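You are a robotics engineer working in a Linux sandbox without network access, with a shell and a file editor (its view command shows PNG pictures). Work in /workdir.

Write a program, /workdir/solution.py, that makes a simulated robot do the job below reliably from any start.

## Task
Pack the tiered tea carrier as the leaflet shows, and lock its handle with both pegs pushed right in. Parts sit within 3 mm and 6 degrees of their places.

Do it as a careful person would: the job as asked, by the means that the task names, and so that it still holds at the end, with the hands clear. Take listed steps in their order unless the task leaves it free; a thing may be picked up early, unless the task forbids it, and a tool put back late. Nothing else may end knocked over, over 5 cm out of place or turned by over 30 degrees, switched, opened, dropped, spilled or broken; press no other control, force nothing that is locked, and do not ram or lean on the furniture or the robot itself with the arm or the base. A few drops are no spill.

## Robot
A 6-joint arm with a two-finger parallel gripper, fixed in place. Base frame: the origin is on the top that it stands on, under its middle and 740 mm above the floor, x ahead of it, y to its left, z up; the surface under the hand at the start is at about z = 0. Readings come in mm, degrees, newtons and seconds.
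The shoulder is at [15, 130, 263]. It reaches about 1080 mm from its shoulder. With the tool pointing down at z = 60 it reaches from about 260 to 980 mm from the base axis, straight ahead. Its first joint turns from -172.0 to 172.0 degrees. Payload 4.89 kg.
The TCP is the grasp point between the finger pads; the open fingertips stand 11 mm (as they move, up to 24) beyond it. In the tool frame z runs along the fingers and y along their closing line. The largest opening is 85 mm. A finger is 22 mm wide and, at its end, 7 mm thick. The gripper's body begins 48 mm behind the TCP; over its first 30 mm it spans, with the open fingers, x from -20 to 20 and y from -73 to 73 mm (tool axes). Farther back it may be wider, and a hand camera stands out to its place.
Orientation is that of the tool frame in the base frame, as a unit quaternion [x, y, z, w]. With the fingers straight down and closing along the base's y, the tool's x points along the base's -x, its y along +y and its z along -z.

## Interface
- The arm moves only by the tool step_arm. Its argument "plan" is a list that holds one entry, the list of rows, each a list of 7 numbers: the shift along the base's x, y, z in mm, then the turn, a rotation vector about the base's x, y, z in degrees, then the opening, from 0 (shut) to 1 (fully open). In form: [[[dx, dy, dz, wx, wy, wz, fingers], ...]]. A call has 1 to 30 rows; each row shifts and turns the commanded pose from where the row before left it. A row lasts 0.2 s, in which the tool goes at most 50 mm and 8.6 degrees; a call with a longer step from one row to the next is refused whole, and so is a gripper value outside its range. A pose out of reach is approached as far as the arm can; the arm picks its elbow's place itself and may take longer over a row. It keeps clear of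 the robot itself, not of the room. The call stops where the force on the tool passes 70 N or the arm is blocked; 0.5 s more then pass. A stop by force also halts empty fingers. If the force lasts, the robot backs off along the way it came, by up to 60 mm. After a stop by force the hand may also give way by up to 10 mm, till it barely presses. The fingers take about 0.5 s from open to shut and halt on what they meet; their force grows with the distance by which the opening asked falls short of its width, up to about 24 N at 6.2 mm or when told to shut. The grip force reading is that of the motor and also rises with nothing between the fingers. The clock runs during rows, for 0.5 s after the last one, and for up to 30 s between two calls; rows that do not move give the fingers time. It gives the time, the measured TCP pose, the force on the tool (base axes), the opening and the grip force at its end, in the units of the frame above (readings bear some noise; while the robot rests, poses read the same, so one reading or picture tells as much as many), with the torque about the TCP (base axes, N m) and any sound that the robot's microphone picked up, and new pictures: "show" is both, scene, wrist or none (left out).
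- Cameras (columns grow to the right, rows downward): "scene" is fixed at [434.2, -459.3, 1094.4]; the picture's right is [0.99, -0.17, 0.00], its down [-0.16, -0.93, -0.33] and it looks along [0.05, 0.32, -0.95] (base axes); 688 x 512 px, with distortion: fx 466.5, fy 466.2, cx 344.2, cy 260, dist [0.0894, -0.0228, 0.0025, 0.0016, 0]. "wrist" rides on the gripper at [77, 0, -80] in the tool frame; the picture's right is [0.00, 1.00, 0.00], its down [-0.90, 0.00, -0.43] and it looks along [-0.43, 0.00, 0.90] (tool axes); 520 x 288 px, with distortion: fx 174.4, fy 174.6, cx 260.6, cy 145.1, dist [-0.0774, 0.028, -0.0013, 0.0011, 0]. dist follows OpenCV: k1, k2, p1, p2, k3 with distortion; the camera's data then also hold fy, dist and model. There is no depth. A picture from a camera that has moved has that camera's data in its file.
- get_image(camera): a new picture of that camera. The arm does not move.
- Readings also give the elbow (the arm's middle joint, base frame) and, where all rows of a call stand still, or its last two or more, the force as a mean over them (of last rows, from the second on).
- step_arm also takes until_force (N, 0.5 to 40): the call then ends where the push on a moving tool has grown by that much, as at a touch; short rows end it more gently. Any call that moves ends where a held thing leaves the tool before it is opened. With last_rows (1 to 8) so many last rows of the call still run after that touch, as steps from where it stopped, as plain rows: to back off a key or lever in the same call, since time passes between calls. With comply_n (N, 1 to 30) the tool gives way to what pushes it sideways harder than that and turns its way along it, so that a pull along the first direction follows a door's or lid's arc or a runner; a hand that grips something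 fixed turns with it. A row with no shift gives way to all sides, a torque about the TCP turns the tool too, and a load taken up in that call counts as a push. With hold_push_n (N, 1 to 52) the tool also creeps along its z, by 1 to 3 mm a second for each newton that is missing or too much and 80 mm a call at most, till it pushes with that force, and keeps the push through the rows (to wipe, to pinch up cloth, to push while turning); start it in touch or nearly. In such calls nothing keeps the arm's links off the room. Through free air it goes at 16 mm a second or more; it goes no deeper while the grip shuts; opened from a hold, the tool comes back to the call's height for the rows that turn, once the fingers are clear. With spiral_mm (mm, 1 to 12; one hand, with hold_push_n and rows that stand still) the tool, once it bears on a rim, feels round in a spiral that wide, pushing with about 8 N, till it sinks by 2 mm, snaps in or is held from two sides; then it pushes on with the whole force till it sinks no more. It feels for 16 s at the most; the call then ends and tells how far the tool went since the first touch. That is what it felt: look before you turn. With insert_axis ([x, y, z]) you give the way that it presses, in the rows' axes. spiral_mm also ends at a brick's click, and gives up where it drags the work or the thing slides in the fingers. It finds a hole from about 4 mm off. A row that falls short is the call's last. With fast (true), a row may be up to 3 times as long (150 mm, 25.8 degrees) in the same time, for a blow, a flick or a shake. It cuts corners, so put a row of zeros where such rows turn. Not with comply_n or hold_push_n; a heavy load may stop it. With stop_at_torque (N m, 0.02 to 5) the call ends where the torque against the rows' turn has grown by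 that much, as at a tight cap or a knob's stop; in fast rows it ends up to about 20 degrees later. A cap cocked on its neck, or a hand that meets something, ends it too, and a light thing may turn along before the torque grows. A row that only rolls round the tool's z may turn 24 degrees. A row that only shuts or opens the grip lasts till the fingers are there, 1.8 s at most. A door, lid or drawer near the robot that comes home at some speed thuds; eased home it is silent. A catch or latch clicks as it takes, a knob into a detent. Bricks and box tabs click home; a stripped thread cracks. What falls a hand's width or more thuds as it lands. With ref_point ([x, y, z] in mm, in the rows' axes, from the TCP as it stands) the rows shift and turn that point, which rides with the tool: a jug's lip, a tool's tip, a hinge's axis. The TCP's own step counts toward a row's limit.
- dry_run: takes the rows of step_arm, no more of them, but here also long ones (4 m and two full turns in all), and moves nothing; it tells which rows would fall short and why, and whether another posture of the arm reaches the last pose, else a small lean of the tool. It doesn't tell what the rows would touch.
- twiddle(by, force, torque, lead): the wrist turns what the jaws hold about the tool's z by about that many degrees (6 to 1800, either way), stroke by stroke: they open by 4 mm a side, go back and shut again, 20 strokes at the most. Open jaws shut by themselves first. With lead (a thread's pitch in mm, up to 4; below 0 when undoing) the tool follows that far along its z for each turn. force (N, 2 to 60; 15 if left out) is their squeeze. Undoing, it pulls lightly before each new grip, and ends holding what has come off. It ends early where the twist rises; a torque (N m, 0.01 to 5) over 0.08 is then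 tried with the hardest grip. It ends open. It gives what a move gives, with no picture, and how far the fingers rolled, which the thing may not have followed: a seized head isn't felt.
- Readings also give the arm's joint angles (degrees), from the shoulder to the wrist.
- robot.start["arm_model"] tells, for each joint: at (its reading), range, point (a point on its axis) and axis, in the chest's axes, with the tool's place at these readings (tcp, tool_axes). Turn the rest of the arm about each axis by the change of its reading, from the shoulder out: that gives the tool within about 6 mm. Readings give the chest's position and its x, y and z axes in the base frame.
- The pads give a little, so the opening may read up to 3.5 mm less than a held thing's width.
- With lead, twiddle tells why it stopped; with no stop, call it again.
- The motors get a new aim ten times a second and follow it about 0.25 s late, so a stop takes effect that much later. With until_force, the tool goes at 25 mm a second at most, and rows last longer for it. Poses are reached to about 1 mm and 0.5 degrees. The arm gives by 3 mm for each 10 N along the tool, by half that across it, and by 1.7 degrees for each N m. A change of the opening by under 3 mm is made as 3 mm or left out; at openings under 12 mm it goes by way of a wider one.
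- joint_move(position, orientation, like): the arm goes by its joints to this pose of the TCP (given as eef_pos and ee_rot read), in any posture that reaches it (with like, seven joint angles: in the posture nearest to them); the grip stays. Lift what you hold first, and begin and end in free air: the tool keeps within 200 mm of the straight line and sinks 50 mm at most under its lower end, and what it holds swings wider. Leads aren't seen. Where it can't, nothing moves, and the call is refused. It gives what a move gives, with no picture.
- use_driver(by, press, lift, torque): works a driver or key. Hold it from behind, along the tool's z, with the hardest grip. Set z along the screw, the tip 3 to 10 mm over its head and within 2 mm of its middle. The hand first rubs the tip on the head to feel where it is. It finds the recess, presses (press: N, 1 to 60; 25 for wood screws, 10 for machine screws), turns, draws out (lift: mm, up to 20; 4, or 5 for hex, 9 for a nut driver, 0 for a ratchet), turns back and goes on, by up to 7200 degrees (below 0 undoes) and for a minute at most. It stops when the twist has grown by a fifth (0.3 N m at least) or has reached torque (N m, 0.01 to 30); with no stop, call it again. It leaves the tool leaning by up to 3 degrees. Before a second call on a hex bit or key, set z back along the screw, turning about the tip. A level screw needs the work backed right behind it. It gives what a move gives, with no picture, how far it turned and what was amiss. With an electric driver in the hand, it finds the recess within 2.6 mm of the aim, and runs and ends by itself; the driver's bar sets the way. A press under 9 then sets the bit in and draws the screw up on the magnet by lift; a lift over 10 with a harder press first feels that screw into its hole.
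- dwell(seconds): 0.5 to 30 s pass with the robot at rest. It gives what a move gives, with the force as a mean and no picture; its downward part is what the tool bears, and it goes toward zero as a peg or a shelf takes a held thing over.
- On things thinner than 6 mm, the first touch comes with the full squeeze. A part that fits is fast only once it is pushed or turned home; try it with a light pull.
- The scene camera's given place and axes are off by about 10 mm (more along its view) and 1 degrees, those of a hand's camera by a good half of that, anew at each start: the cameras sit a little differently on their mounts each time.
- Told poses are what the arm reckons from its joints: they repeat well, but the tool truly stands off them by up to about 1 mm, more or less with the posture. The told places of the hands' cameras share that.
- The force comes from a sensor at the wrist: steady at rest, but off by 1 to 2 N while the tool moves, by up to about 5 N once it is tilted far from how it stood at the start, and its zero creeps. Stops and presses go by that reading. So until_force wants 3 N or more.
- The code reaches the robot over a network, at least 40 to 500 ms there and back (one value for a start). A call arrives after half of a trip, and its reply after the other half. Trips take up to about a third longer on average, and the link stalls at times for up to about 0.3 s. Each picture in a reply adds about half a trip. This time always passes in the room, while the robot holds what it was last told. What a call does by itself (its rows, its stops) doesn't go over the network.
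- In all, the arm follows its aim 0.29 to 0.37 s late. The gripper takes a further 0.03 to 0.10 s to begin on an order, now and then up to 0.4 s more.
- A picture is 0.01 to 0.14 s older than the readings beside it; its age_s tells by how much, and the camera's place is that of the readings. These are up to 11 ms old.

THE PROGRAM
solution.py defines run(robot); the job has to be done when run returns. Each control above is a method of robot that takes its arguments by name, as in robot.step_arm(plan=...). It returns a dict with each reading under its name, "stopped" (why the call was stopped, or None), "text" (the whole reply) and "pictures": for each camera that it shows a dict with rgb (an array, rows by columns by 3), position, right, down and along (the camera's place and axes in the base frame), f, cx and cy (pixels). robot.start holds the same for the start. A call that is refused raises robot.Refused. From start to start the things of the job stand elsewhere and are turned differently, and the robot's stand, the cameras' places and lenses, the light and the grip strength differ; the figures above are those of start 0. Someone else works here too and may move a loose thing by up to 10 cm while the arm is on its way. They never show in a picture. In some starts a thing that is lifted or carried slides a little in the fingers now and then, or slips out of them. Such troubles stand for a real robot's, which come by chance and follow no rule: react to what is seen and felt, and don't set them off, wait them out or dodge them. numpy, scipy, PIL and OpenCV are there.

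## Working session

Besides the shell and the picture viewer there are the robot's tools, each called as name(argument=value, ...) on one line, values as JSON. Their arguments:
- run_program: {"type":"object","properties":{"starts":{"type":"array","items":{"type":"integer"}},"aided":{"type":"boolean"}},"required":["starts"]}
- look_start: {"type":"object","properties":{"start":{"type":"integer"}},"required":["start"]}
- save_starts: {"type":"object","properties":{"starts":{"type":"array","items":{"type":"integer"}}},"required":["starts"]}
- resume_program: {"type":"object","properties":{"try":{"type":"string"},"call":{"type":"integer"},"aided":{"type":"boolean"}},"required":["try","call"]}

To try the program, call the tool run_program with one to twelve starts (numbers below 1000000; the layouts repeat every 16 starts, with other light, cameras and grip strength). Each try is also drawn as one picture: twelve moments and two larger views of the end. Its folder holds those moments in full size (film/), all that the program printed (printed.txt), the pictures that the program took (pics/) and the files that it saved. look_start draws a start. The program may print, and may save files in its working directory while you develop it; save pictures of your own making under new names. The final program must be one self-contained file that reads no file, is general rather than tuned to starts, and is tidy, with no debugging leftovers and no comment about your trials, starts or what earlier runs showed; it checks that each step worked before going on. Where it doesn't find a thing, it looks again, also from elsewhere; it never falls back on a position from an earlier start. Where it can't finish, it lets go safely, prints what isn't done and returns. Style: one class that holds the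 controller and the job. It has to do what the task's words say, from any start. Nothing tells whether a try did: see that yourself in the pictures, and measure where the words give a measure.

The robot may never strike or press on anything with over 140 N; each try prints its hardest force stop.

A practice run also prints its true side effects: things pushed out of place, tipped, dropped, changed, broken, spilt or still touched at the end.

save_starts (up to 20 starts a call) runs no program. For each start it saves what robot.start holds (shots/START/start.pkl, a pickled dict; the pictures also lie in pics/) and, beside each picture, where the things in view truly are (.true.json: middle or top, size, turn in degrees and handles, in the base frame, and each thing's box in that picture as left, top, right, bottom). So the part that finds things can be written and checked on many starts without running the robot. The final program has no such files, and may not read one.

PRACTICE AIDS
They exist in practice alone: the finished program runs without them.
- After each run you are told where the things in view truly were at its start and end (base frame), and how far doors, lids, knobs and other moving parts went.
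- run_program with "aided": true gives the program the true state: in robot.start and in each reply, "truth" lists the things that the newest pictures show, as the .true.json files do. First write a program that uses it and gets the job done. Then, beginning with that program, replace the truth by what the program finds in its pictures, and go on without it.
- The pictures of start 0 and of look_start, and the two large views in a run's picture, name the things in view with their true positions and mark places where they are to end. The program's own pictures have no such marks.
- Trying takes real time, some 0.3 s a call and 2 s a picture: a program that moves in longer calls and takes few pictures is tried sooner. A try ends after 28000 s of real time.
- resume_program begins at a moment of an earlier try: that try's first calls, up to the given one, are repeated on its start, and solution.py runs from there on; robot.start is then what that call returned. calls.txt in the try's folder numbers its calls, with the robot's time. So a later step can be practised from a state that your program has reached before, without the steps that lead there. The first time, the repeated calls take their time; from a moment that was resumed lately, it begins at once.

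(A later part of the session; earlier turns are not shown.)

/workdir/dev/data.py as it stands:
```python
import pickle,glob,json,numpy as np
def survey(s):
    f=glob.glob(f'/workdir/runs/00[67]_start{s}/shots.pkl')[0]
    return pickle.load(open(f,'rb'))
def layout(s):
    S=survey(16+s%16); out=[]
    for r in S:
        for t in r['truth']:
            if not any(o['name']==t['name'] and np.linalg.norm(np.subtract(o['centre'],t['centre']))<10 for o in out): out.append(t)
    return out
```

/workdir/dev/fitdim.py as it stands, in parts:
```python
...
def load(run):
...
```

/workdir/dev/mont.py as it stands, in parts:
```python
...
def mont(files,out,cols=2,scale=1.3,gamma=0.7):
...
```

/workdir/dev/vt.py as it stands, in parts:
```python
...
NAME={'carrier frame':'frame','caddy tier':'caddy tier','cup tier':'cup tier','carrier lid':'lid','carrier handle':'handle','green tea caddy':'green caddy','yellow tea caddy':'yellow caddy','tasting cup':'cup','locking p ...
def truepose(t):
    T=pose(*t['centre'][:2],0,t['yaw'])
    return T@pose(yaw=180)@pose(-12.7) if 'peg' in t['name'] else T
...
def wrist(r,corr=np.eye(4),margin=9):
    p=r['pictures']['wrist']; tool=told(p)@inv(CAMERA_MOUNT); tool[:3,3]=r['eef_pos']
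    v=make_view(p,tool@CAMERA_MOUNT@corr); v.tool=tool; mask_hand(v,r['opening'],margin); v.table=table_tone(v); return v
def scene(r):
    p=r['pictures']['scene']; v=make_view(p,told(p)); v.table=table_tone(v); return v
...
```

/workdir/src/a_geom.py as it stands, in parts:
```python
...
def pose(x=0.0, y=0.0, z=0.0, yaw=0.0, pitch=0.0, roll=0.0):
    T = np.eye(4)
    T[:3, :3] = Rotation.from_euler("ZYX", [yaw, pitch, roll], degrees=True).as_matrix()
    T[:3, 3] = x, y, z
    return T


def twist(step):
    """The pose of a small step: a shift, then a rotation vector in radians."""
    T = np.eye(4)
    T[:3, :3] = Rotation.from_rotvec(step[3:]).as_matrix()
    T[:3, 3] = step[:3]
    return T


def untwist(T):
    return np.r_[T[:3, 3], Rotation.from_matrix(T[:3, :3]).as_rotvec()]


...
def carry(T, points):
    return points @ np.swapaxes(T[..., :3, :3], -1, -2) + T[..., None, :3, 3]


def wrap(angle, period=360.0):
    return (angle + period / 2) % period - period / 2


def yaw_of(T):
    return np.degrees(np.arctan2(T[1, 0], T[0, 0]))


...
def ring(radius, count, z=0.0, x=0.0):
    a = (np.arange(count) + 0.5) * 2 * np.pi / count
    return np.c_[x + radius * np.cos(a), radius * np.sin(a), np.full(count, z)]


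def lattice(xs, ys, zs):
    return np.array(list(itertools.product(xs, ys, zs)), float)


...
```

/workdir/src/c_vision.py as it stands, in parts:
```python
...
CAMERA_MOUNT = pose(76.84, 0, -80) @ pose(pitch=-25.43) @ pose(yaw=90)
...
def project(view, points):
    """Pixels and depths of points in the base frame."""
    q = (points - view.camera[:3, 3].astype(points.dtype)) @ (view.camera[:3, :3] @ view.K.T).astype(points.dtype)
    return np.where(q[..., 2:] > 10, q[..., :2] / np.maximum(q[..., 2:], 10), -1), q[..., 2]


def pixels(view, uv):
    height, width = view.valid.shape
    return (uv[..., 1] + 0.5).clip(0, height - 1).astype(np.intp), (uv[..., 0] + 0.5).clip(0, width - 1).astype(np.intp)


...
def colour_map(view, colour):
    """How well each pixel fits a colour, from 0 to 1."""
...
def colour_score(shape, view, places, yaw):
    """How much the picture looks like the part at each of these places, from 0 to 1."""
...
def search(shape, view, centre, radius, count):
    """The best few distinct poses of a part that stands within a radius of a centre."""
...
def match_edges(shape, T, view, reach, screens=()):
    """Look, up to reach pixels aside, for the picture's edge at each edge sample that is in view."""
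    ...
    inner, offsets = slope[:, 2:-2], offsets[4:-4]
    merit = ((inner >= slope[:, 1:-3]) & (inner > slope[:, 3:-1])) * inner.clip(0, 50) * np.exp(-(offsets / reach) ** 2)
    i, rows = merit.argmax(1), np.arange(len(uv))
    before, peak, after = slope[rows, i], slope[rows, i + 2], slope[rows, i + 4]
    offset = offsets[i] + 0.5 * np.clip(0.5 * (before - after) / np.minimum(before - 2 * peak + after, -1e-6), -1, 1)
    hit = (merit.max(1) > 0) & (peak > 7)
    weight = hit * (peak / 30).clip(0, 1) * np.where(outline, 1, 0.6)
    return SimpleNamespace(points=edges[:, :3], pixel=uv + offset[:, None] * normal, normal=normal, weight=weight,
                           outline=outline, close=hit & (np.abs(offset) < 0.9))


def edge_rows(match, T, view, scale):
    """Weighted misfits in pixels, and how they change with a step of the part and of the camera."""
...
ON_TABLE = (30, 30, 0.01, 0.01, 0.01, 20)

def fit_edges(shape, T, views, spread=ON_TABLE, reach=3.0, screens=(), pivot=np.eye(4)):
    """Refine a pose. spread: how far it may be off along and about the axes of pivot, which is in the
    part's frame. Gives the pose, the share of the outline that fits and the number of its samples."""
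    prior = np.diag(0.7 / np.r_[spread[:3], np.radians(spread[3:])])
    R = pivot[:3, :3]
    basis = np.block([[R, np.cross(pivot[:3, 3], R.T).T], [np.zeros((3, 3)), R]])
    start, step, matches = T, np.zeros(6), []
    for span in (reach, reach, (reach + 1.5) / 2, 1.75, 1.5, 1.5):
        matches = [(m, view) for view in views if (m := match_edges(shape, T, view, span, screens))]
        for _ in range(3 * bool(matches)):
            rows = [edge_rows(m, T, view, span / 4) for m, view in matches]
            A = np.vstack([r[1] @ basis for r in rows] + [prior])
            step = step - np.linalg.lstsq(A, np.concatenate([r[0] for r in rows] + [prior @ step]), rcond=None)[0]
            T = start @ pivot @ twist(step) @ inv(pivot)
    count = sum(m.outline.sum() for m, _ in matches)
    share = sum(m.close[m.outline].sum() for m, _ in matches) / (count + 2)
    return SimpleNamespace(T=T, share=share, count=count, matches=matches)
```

View /workdir/v/lay.png

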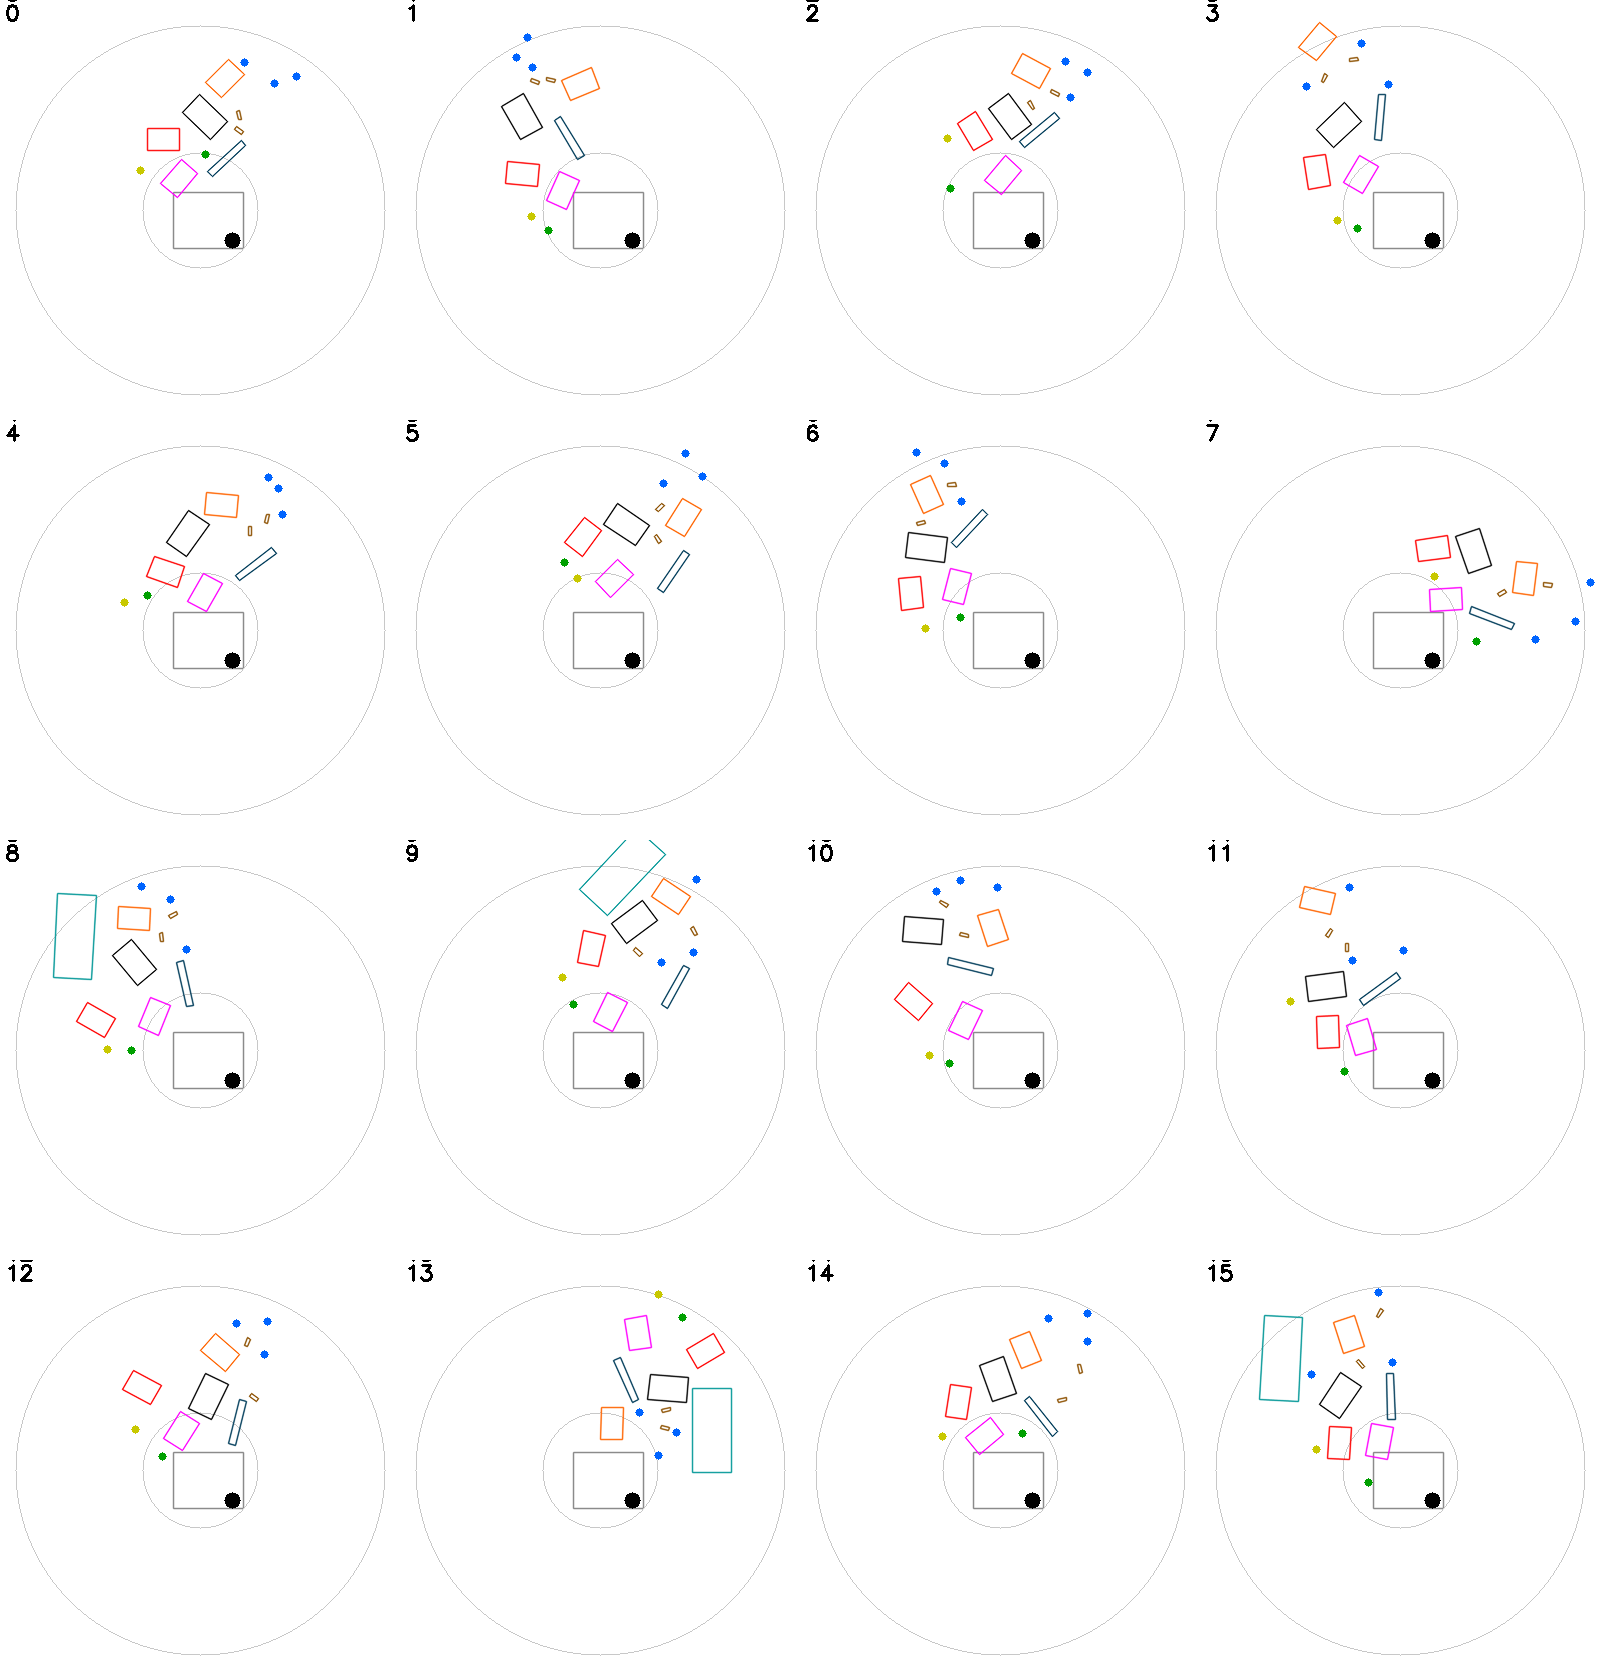

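View /workdir/v/leaf0.png

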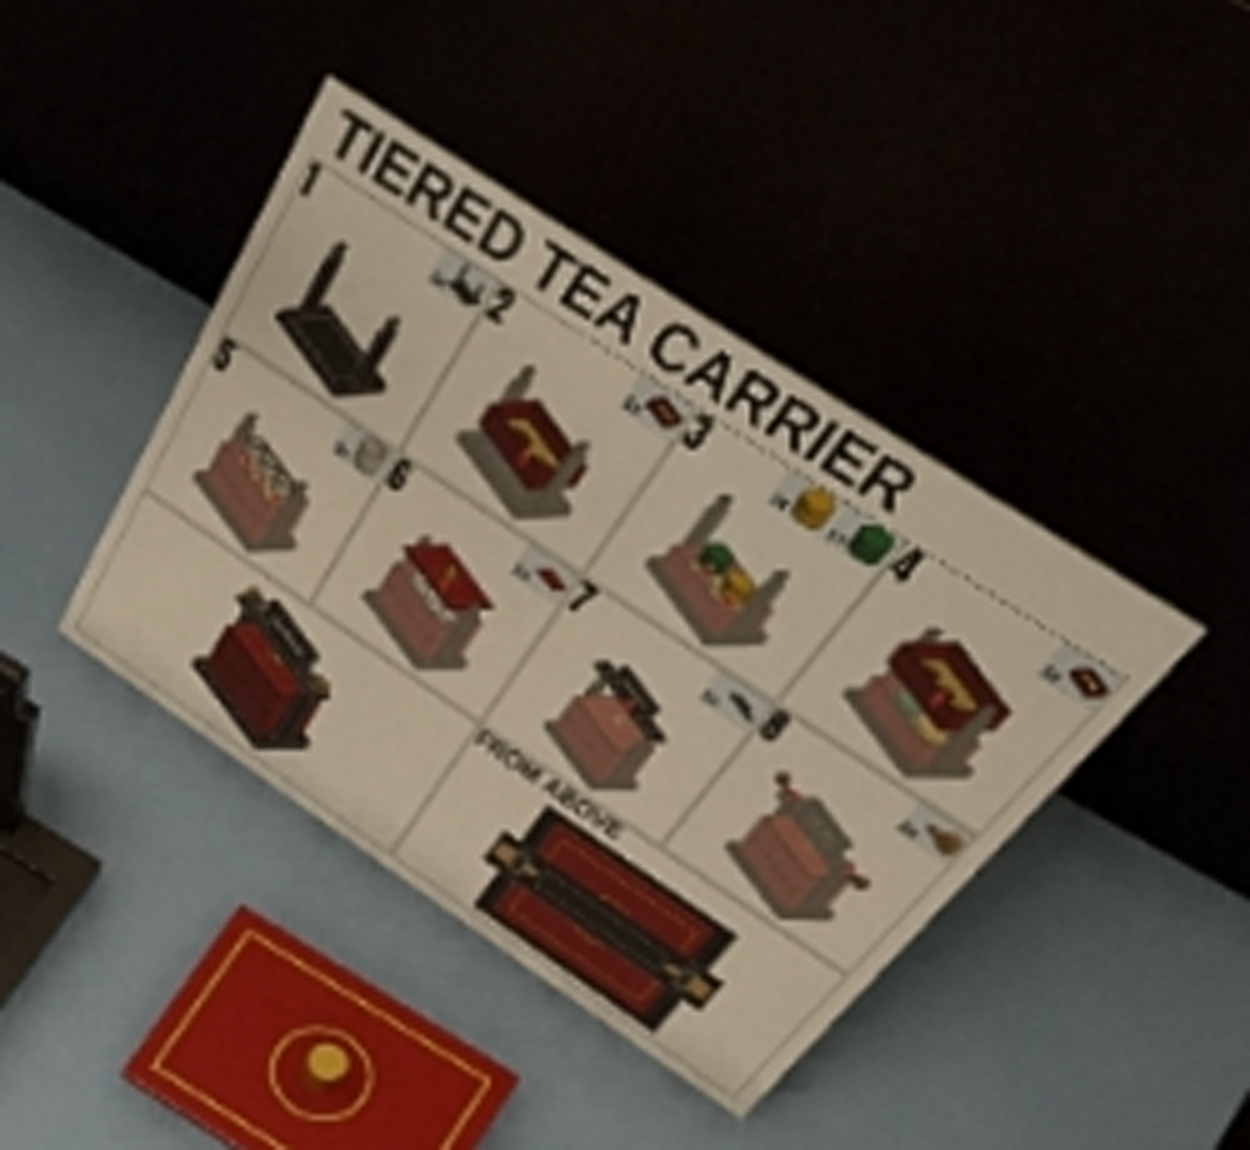

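```bash
cd /workdir/dev; cat mont.py crop.py; python3 - <<'E'
import pickle
S=pickle.load(open('/workdir/runs/003_start0/shots.pkl','rb'))
for i,r in enumerate(S): print(i,r.get('tag'),[round(x) for x in r['eef_pos']],end=' | ')
print(S[3]['truth'][:3]); print(S[3]['text'])
E
ls ../runs/003_start0/pics | head -8; cat ../shots/0/*/*scene.true.json 2>/dev/null | head -50; ls ../shots/0
```

```text
import sys,cv2,numpy as np,glob
def mont(files,out,cols=2,scale=1.3,gamma=0.7):
    ims=[]
    for f in files:
        im=cv2.imread(f) if isinstance(f,str) else f
        im=(255*(im/255.)**gamma).astype(np.uint8)
        im=cv2.resize(im,None,fx=scale,fy=scale,interpolation=cv2.INTER_CUBIC)
        if isinstance(f,str): cv2.putText(im,f.split('/')[-1][:3],(4,16),0,0.55,(0,255,255),1)
        ims.append(im)
    h=max(i.shape[0] for i in ims); w=max(i.shape[1] for i in ims)
    ims=[cv2.copyMakeBorder(i,0,h-i.shape[0],0,w-i.shape[1],0) for i in ims]
    while len(ims)%cols: ims.append(np.zeros_like(ims[0]))
    cv2.imwrite(out,np.vstack([np.hstack(ims[i:i+cols]) for i in range(0,len(ims),cols)]))
if __name__=='__main__':
    mont(sys.argv[4:],sys.argv[1],int(sys.argv[2]),float(sys.argv[3]))
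import cv2,numpy as np
def crops(spec,out,cols=3,size=(520,420),gamma=0.6):
    ims=[]
    for f,x,y,w in spec:
        im=cv2.imread(f) if isinstance(f,str) else f
        s=size[0]/w
        M=np.array([[s,0,size[0]/2-s*x],[0,s,size[1]/2-s*y]])
        im=cv2.warpAffine((255*(im/255.)**gamma).astype(np.uint8),M,size,flags=cv2.INTER_CUBIC)
        ims.append(im)
    while len(ims)%cols: ims.append(np.zeros_like(ims[0]))
    cv2.imwrite(out,np.vstack([np.hstack(ims[i:i+cols]) for i in range(0,len(ims),cols)]))
0 caddy tier [404, 185, 130] | 1 caddy tier [441, 185, 107] | 2 caddy tier [413, 176, 130] | 3 caddy tier [406, 180, 130] | 4 caddy tier [409, 192, 130] | 5 caddy tier [378, 185, 125] | 6 yellow [268, 310, 72] | 7 yellow [254, 293, 76] | 8 yellow [256, 312, 73] | 9 yellow [282, 296, 70] | 10 cup tier [260, 118, 148] | 11 cup tier [279, 140, 140] | 12 cup tier [250, 122, 147] | 13 cup tier [265, 110, 148] | 14 handle [311, -127, 120] | 15 handle [322, -128, 120] | 16 handle [348, -105, 111] | 17 handle [317, -125, 120] | 18 handle [308, -134, 119] | 19 handle [310, -139, 120] | 20 peg [472, -206, 52] | 21 peg [458, -196, 55] | 22 peg [470, -179, 52] | 23 peg [477, -192, 51] | 24 cup [703, -369, 72] | 25 cup [721, -370, 65] | 26 cup [681, -353, 78] | 27 cup [697, -359, 72] | 28 tenon [472, -77, 210] | 29 tenon [456, -96, 210] | 30 tenon [443, -108, 202] | 31 tenon [452, -86, 211] | 32 tenon [472, -95, 210] | 33 tenon [456, -78, 211] | 34 frame [489, 9, 221] | 35 frame [523, -25, 227] | 36 frame [475, -26, 221] | 37 frame [512, -36, 226] | [{'name': 'carrier frame', 'centre': [523.0, -25.0, 84.0], 'size': [194.0, 126.0, 168.0], 'yaw': 46.0, 'tilt': 0, 'foot_top_z': [0.0, 168.0]}, {'name': 'caddy tier', 'centre': [413.0, 185.0, 26.0], 'size': [160.0, 110.0, 51.0], 'yaw':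 -90.0, 'tilt': 0, 'foot_top_z': [0.0, 51.0]}, {'name': 'green tea caddy', 'centre': [337.0, -29.0, 17.0], 'size': [48.0, 48.0, 33.0], 'yaw': -76.0, 'tilt': 0, 'foot_top_z': [0.0, 33.0]}]
time_s: 25.1
eef_pos: [406.2, 179.6, 130.2]
ee_rot: [-0.383, 0.924, -0.001, 0.002]
wrist_force: [0.3, -0.3, 0.1]
torque: [0.05, 0.05, -0.01]
opening: 85.2
grasp_force: 0.0
joint angles: [7.3, 4.3, 0.0, 139.2, 143.8, 90.0, -37.7]
elbow: [90.9, 10.8, 687.0]
joints allow a turn about the tool's z of: [210.0, -130.0]
chest position: [-0.0, -0.1, 263.2]
chest axes: [[1.0, 0.0, 0.0], [0.0, 1.0, 0.0], [0.0, 0.0, 1.0]]
000_scene.json
000_scene.png
000_wrist.json
000_wrist.png
022_wrist.json
022_wrist.png
023_wrist.json
023_wrist.png
{"time_s": 0.0, "things": [{"name": "carrier frame", "centre": [523.0, -25.0, 84.0], "size": [194.0, 126.0, 168.0], "yaw": 46.0, "tilt": 0, "foot_top_z": [0.0, 168.0], "box": [304, 170, 391, 274]}, {"name": "caddy tier", "centre": [413.0, 185.0, 26.0], "size": [160.0, 110.0, 51.0], "yaw": -90.0, "tilt": 0, "foot_top_z": [0.0, 51.0], "box": [266, 124, 318, 193]}, {"name": "green tea caddy", "centre": [337.0, -29.0, 17.0], "size": [48.0, 48.0, 33.0], "yaw": -76.0, "tilt": 0, "foot_top_z": [0.0, 33.0], "box": [263, 230, 284, 253]}, {"name": "yellow tea caddy", "centre": [260.0, 300.0, 17.0], "size": [48.0, 48.0, 33.0], "yaw": 5.0, "tilt": 0, "foot_top_z": [0.0, 33.0], "box": [218, 119, 240, 141]}, {"name": "cup tier", "centre": [218.0, 104.0, 26.0], "size": [160.0, 110.0, 51.0], "yaw": -40.0, "tilt": 0, "foot_top_z": [0.0, 51.0], "box": [185, 161, 259, 234]}, {"name": "tasting cup", "centre": [729.0, -485.0, 17.0], "size": [40.0, 39.0, 33.0], "yaw": 174.0, "tilt": 0, "foot_top_z": [0.0, 33.0], "box": [467, 399, 489, 419]}, {"name": "tasting cup", "centre": [691.0, -370.0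, 17.0], "size": [40.0, 39.0, 33.0], "yaw": -95.0, "tilt": 0, "foot_top_z": [0.0, 33.0], "box": [438, 348, 458, 367]}, {"name": "tasting cup", "centre": [798.0, -224.0, 17.0], "size": [40.0, 39.0, 33.0], "yaw": 94.0, "tilt": 0, "foot_top_z": [0.0, 33.0], "box": [468, 279, 488, 297]}, {"name": "carrier lid", "centre": [719.0, -125.0, 16.0], "size": [160.0, 110.0, 31.0], "yaw": 136.0, "tilt": 0, "foot_top_z": [0.0, 31.0], "box": [394, 221, 474, 291]}, {"name": "carrier handle", "centre": [317.0, -134.0, 26.0], "size": [228.0, 36.0, 52.0], "yaw": 133.0, "tilt": 0, "foot_top_z": [0.0, 52.0], "box": [229, 250, 312, 320]}, {"name": "locking peg", "centre": [458.0, -195.0, 10.0], "size": [43.0, 16.0, 20.0], "yaw": 52.0, "tilt": 0, "foot_top_z": [0.0, 20.0], "box": [327, 290, 340, 309]}, {"name": "locking peg", "centre": [533.0, -196.0, 10.0], "size": [43.0, 16.0, 20.0], "yaw": -171.0, "tilt": 0, "foot_top_z": [0.0, 20.0], "box": [355, 291, 372, 302]}]}pics
start.pkl
```

```bash
cd /workdir/dev; cat > t9.py <<'E'
from vt import *
from mont import mont
ims=[]
for s in (24,25,29,31):
    S=survey(s); t=[t for t in layout(s) if 'leaflet' in t['name']][0]; T=pose(*t['centre'][:2],0,t['yaw'])
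    C=carry(T,np.array([[-210,-96,0],[210,-96,0],[210,38,265],[-210,38,265.]]))
    V=[scene(S[0])]+[wrist(r) for r in S[1:]]
    sc=[(v.valid[pixels(v,project(v,C)[0])].sum()+colour_map(v,'paper').mean()) for v in V]
    for v in (V[0],V[1+int(np.argmax(sc[1:]))]):
        im=np.ascontiguousarray(v.rgb[...,::-1].astype(np.uint8)); cv2.polylines(im,[project(v,C)[0].round().astype(np.int32)],True,(0,255,0),1); ims.append(im if im.shape[1]<600 else cv2.resize(im,None,fx=.756,fy=.756,interpolation=cv2.INTER_AREA))
mont(ims[0::2]+ims[1::2],'/workdir/v/a.png',4,0.85)
E
python3 t9.py
```

```text
(no output)
```

View /workdir/v/a.png

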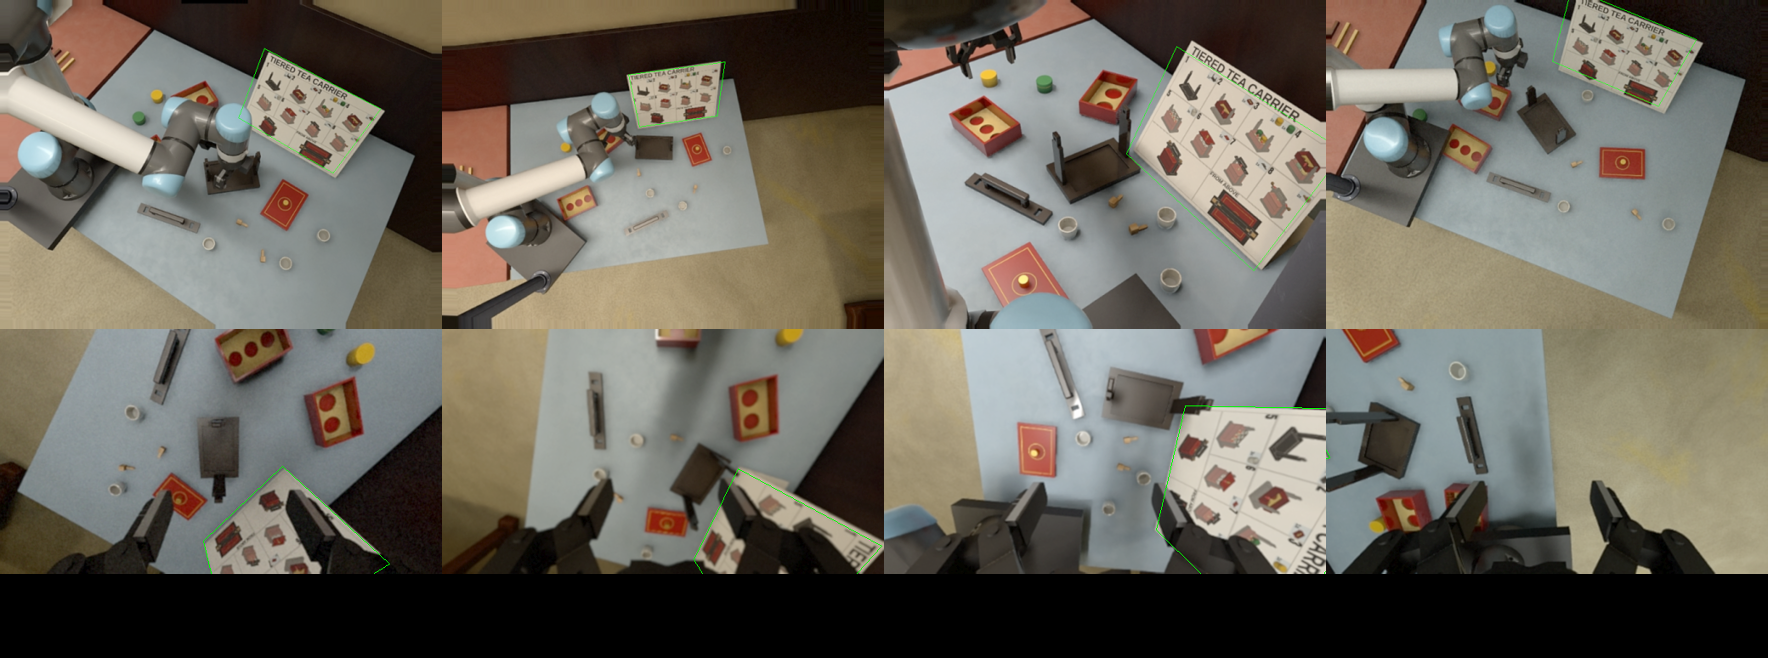

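```bash
cd /workdir; python3 - <<'E'
s=open('src/c_vision.py').read()
s=s.replace('''    prior = np.diag(0.7 / np.r_[spread[:3], np.radians(spread[3:])])
    R = pivot''','''    prior = firmness(spread)
    R = pivot''')
s=s.replace('''def fit_edges(shape''','''def firmness(spread):
    return np.diag(0.7 / np.r_[spread[:3], np.radians(spread[3:])])


def fit_edges(shape''')
s=s.replace('''    start, step, matches = T, np.zeros(6), []
''','''    if not shape.period:
        prior = np.vstack([prior, 1e4 * basis[5]])
    start, step, matches = T, np.zeros(6), []
''')
s=s.replace('''    count = sum(m.outline.sum() for m, _ in matches)
    share = sum(m.close[m.outline].sum() for m, _ in matches) / (count + 2)
    return SimpleNamespace(T=T, share=share, count=count, matches=matches)
''','''    count = sum((m.heading[m.outline].sum(0) for m, _ in matches), np.zeros(3))
    close = sum((m.heading[m.outline & m.close].sum(0) for m, _ in matches), np.zeros(3))
    share = close.sum() / (count.sum() + 3)
    return SimpleNamespace(T=T, share=(share + ((close + 3 * share) / (count + 3))[:2].min()) / 2, count=count.sum(), matches=matches)
''')
s=s.replace("outline=outline, close=","heading=edges[:, 3:6] ** 2, outline=outline, close=")
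s+='''

def calibrate(fits, views, mount):
    """Find the hand camera's true mount from parts on the table that several pictures show.
    fits: for each part its shape, its pose and its edges matched in those pictures."""
    prior = np.zeros((6 + 6 * len(fits),) * 2)
    prior[:6, :6] = firmness((8, 8, 8, 0.8, 0.8, 0.8))
    for i in range(6, len(prior), 6):
        prior[i:i + 6, i:i + 6] = firmness((100, 100, 0.1, 0.03, 0.03, 100))
    starts = [fit.T for fit in fits]
    step = np.r_[untwist(inv(CAMERA_MOUNT) @ mount), np.zeros(6 * len(fits))]
    for reach in (2.5, 2.0, 1.5, 1.5, 0):
        for scale in (4 * reach, reach, 0.5, 0.4) if reach else ():
            A, b = [prior], [prior @ step]
            for i, fit in enumerate(fits):
                for match, view in fit.matches:
                    misfit, by_part, by_camera = edge_rows(match, fit.T, view, scale)
                    A.append(np.c_[by_camera, np.zeros((len(misfit), 6 * i)), by_part, np.zeros((len(misfit), 6 * (len(fits) - i - 1)))])
                    b.append(misfit)
            step = step - np.linalg.lstsq(np.vstack(A), np.concatenate(b), rcond=None)[0]
            mount = CAMERA_MOUNT @ twist(step[:6])
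            for view in views:
                view.camera = view.tool @ mount
            for fit, start, own in zip(fits, starts, step[6:].reshape(-1, 6)):
                fit.T = start @ twist(own)
        for fit in fits if reach else ():
            fit.matches = [(m, view) for _, view in fit.matches if (m := match_edges(fit.shape, fit.T, view, reach))]
    return mount


# ---------------------------------------------------------------- telling a part from other things

def redness(views, T, points):
    at = [(view, pixels(view, project(view, carry(T, points))[0])) for view in views]
    return np.concatenate([view.tone[..., 0][p][view.valid[p] > 0] for view, p in at] + [[0.5]]).mean()


def judge(kind, T, views, spread=ON_TABLE, screens=()):
    """Fit a part to all the pictures that show it, and rate how well both outline and colours agree."""
    shape = SHAPES[kind]
    views = [view for view in views if shown(shape, T, view) > 0.55]
    fit = fit_edges(shape, T, views, spread, screens=screens)
    scores = sorted(colour_score(shape, view, fit.T[None, :3, 3], yaw_of(fit.T))[0] for view in views)
    fit.quality = fit.share * np.mean(scores[len(scores) // 3:] or [0])
    if "tier" in kind:
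        two = redness(views, fit.T, lattice((-24, 24), (-8, 0, 8), [12])) > redness(views, fit.T, lattice((-2, 2), (-8, 0, 8), [12]))
        fit.quality *= two == (kind == "caddy tier")
    return fit


def shown(shape, T, view):
    """The share of a part that lies in the usable area of a picture."""
    return view.valid[pixels(view, project(view, carry(T, shape.edges[::5, :3]))[0])].mean()


def find_leaflet(views):
    """The pose of the leaning board: paper all over, table before it, no paper beside or above it."""
    def on_board(xs, ups):
        return lattice(xs, ups, [0]) @ np.array([[1, 0, 0], [0, 0.451, 0.892], [0, 0, 0]]) - [0, 67, 0]

    inside, across = (12, 80, 150, 220, 285), (-198, -100, 0, 100, 198)
    probes = [("paper", 1, on_board(across, inside)), ("paper", 1, on_board(across, [12])), ("paper", 1, on_board(across[::4], inside)),
              ("paper", 0, on_board([-225], inside)), ("paper", 0, on_board([225], inside)), ("paper", 0, on_board(across, [315])),
              ("table", 1, lattice(across, [-82], [0]))]

    def rate(places, yaw, probes):
        score = 1
        for colour, wanted, points in probes:
            points = (places[:, None] + carry(pose(yaw=yaw), points)).astype(np.float32)
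            at = [(view, pixels(view, project(view, points)[0])) for view in views]
            good = sum((view.valid[p] * (1 - wanted) + (2 * wanted - 1) * colour_map(view, colour)[p]).sum(1) for view, p in at)
            score = score * (good + 0.3) / (sum(view.valid[p].sum(1) for view, p in at) + 1)
        return score

    places = lattice(*[np.arange(-1300, 1301, 20)] * 2, [0])
    places = places[rate(places, 0, [("paper", 1, ring(20, 4, 110)), ("paper", 1, ring(20, 4, 150))]) > 0.25]
    yaws = np.arange(0, 360, 8)
    for cell in (8, 4, 2):
        scores = np.array([rate(places, yaw, probes) for yaw in yaws]).reshape(len(yaws), -1)
        if scores.max(initial=0) < 0.05:
            return None
        i, j = np.unravel_index(scores.argmax(), scores.shape)
        best = pose(*places[j], yaws[i])
        places, yaws = places[j] + lattice(*[np.arange(-3, 4) * cell] * 2, [0]), yaws[i] + np.arange(-3, 4) * cell / 4
    return best, scores.max()
'''
s=s.replace("return SimpleNamespace(T=T, share=(share","return SimpleNamespace(shape=shape, T=T, share=(share")
open('src/c_vision.py','w').write(s)
E
cd dev; cat > t10.py <<'E'
from vt import *
for s in map(int,sys.argv[1:]):
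    S=survey(s); L=layout(s); t0=time.time()
    V=[wrist(r) for r in S[1:]]; sc=scene(S[0])
    fits=[]
    for k in ('lid','caddy tier','handle','frame'):
        sh=SHAPES[k]; best=None
        for v in V:
            for T in search(sh,v,np.array([60,0,0]),1080,2):
                T=fit_edges(sh,T,[v]).T
                F=[f for u in V if shown(sh,T,u)>0.7 and (f:=fit_edges(sh,T,[u],reach=6)).share>0.65]
                w=sum(f.share for f in F)
                if len(F)>=2 and (best is None or w>best[0]): best=(w,SimpleNamespace(shape=sh,T=T,matches=[f.matches[0] for f in F]))
            if best and len(best[1].matches)>=3: break
        if best: fits.append(best[1])
    mount=calibrate(fits,V,CAMERA_MOUNT); c=untwist(inv(CAMERA_MOUNT)@mount); t1=time.time()
    lf=find_leaflet(V+[sc]); t2=time.time()
    tl=[t for t in L if 'leaflet' in t['name']]
    print(s,[len(f.matches) for f in fits],c[:3].round(1),np.degrees(c[3:]).round(2),'leaf',lf and ((lf[0]@pose(y=29))[:2,3].round(),round(yaw_of(lf[0])),round(lf[1],2)),tl and (tl[0]['centre'][:2],tl[0]['yaw']),round(t1-t0,1),round(t2-t1,1))
    out=[]
    for k,sh in SHAPES.items():
        tr=[truepose(t) for t in L if NAME[t['name']]==k]; J=[]
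        for v in V:
            for T in search(sh,v,np.array([60,0,0]),1080,len(tr)+1):
                if all(gap(T,f.T)>10 or f.quality<0.45 for f in J): J.append(judge(k,T,V))
        for f in J:
            j=int(np.argmin([gap(f.T,t) for t in tr])); out.append((s,k,j,gap(f.T,tr[j]),abs(wrap(yaw_of(f.T)-yaw_of(tr[j]),sh.period)) if sh.period else 0,f.quality,f.share,f.count,len(f.matches),*f.T[:2,3]))
    pickle.dump(out,open(f'/tmp/j{s}.pkl','wb'))
E
cat > t11.py <<'E'
import pickle,numpy as np
R=sum([pickle.load(open(f'/tmp/j{s}.pkl','rb')) for s in range(16,32)],[])
for k in dict.fromkeys(r[1] for r in R):
    r=np.array([x[:1]+x[2:] for x in R if x[1]==k]); ok=(r[:,2]<12)&((r[:,3]<20)|(k=='peg')); best={}
    for x in r[ok]:
        if x[4]>best.get((x[0],x[1]),np.zeros(9))[4]: best[(x[0],x[1])]=x
    b=np.array(list(best.values()))
    print(k,'found',len(b),'q',np.sort(b[:,4])[:5].round(2),np.median(b[:,4]).round(2),'err',np.percentile(b[:,2],[50,90,100]).round(1),np.percentile(b[:,3],[50,90,100]).round(1))
    for x in r[~ok][np.argsort(-r[~ok,4])[:2]]: print('     ',x.round(2).tolist())
E
export OMP_NUM_THREADS=1 OPENBLAS_NUM_THREADS=1; time (python3 t10.py $(seq 16 23) & python3 t10.py $(seq 24 31); wait); python3 t11.py
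```

```text
16 [3, 3, 3, 3] [ 0.5 -0.6 -4.2] [-0.72 -0.48 -0.78] leaf (array([854.,  55.]), -50, np.float64(0.39)) [] 7.3 1.4
17 [4, 5, 5, 5] [ 3.7 -1.9  2. ] [ 0.1  -0.14  0.36] leaf (array([718., 625.]), 4, np.float64(0.39)) [] 6.2 1.0
18 [5, 6, 5] [-1.2  1.   3.5] [ 0.28 -0.14  0.25] leaf (array([905.,   1.]), -45, np.float64(0.39)) [] 8.6 1.2
19 [4, 3, 3] [-1.4  7.5  1.9] [-0.79  0.3   0.56] leaf (array([769., 633.]), -2, np.float64(0.56)) [] 7.7 1.7
20 [3, 3, 2] [-5.9  1.9  8.4] [ 0.25 -0.04 -0.19] leaf (array([917., -12.]), -46, np.float64(0.45)) [] 21.3 1.0
21 [2, 5, 3, 4] [-1.2 -0.2 -2.7] [ 0.08 -0.09  0.26] leaf (array([ 983., -190.]), -51, np.float64(0.1)) [] 6.6 1.0
22 [3, 3, 3, 3] [-3.7  2.9  9.7] [-0.6  -0.22  0.23] leaf (array([814., 637.]), -4, np.float64(0.33)) [] 8.2 1.0
23 [2, 3] [-1.4  5.3 -6.1] [-0.69  0.33 -0.58] leaf (array([ 605., -713.]), -84, np.float64(0.38)) [] 17.9 1.2
24 [2, 4, 4, 6] [-5.4 -3.   4.4] [0.37 0.25 0.08] leaf (array([634., 633.]), -4, np.float64(0.32)) ([629.0, 627.0], -3.0) 7.8 1.1
25 [2] [ 2.9 -1.3 -2.6] [ 0.22  0.19 -0.01] leaf (array([ 943., -102.]), -42, np.float64(0.38)) ([950.0, -112.0], -43.0) 24.0 1.7
26 [2, 4, 5, 2] [-1.1  0.9 -4.4] [ 0.31 -0.15 -0.31] leaf (array([761., 625.]), -1, np.float64(0.18)) [] 11.7 1.2
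27 [3, 3, 5, 5] [ 0.3  0.6 -0.7] [ 0.6  -0.67 -0.03] leaf (array([653., 633.]), -1, np.float64(0.47)) [] 7.8 1.4
28 [6, 3, 4, 5] [1.1 0.1 0.1] [-0.11  0.2  -0.16] leaf (array([851.,   5.]), -53, np.float64(0.11)) [] 5.5 1.2
29 [2, 2, 5, 3] [ 5.4 -2.2 -4.5] [-0.63 -0.07 -0.29] leaf (array([ 246., -569.]), -177, np.float64(0.24)) ([257.0, -561.0], 180.0) 10.2 1.0
30 [5, 3, 4, 4] [-5.8 -5.5 -4.7] [-0.45  0.71 -0.71] leaf (array([940., -47.]), -43, np.float64(0.38)) [] 7.2 1.4
31 [3, 4] [ 9.5  1.1 -7.1] [ 0.06 -0.21  0.08] leaf (array([631., 589.]), -6, np.float64(0.12)) ([616.0, 593.0], -3.0) 12.6 1.4
frame found 16 q [0.21 0.54 0.58 0.59 0.59] 0.62 err [ 1.1  2.5 12. ] [0.2 0.4 1.9]
      [18.0, 0.0, 64.7, 0.49, 0.16, 0.31, 1061.0, 6.0, 474.96, -89.76]
      [18.0, 0.0, 64.69, 0.48, 0.16, 0.31, 1061.0, 6.0, 474.97, -89.76]
caddy tier found 16 q [0.15 0.61 0.68 0.74 0.75] 0.79 err [0.8 1.9 9.9] [0.2 0.5 0.7]
      [26.0, 0.0, 276.41, 75.31, 0.23, 0.4, 332.0, 3.0, 188.82, 180.27]
      [27.0, 0.0, 666.02, 14.97, 0.21, 0.44, 342.0, 3.0, 815.48, 386.71]
cup tier found 15 q [0.38 0.42 0.44 0.46 0.46] 0.56 err [0.9 1.5 1.6] [0.4 0.9 1.3]
      [27.0, 0.0, 173.13, 14.98, 0.23, 0.37, 583.0, 5.0, 169.07, 361.16]
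      [27.0, 0.0, 173.13, 14.98, 0.23, 0.36, 583.0, 5.0, 169.07, 361.16]
lid found 15 q [0.56 0.61 0.61 0.64 0.7 ] 0.73 err [1.3 3.  3.7] [0.3 0.4 0.5]
      [23.0, 0.0, 14.46, 0.23, 0.36, 0.59, 365.0, 4.0, 304.06, -621.16]
      [27.0, 0.0, 12.79, 0.54, 0.36, 0.55, 291.0, 4.0, 806.12, 399.35]
handle found 16 q [0.19 0.35 0.56 0.58 0.59] 0.64 err [ 0.8  2.4 10.9] [0.3 0.5 0.7]
      [22.0, 0.0, 424.96, 49.55, 0.32, 0.5, 182.0, 1.0, 487.79, 571.32]
      [30.0, 0.0, 35.81, 0.08, 0.32, 0.42, 956.0, 5.0, 357.15, -182.87]
green caddy found 16 q [0.19 0.57 0.61 0.69 0.7 ] 0.78 err [ 0.9  2.  12. ] [0. 0. 0.]
      [25.0, 0.0, 12.86, 0.0, 0.16, 0.26, 68.0, 3.0, 277.96, 139.6]
      [25.0, 0.0, 13.5, 0.0, 0.15, 0.22, 58.0, 3.0, 300.97, 126.76]
yellow caddy found 16 q [0.23 0.54 0.66 0.72 0.76] 0.77 err [ 1.   2.8 11.1] [0. 0. 0.]
      [18.0, 0.0, 1086.53, 0.0, 0.2, 0.33, 4.0, 1.0, 742.12, -773.43]
      [25.0, 0.0, 1001.45, 0.0, 0.18, 0.24, 11.0, 1.0, 758.12, -757.36]
cup found 45 q [0.15 0.46 0.48 0.48 0.48] 0.6 err [ 3.1  6.6 11.9] [0. 0. 0.]
      [17.0, 1.0, 26.69, 0.0, 0.34, 0.61, 46.11, 3.0, 898.37, 362.81]
      [25.0, 0.0, 15.22, 0.0, 0.33, 0.48, 129.16, 6.0, 494.51, -290.81]
peg found 31 q [0.04 0.32 0.45 0.47 0.47] 0.65 err [ 1.5  3.7 10.4] [ 1.5  5.2 20.5]
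      [18.0, 1.0, 421.57, 37.75, 0.22, 0.31, 24.0, 1.0, 1014.02, -479.83]
      [27.0, 1.0, 22.78, 169.89, 0.22, 0.41, 186.0, 6.0, 633.84, 351.92]
real	5m5.185s
user	9m50.286s
sys	0m5.263s
```

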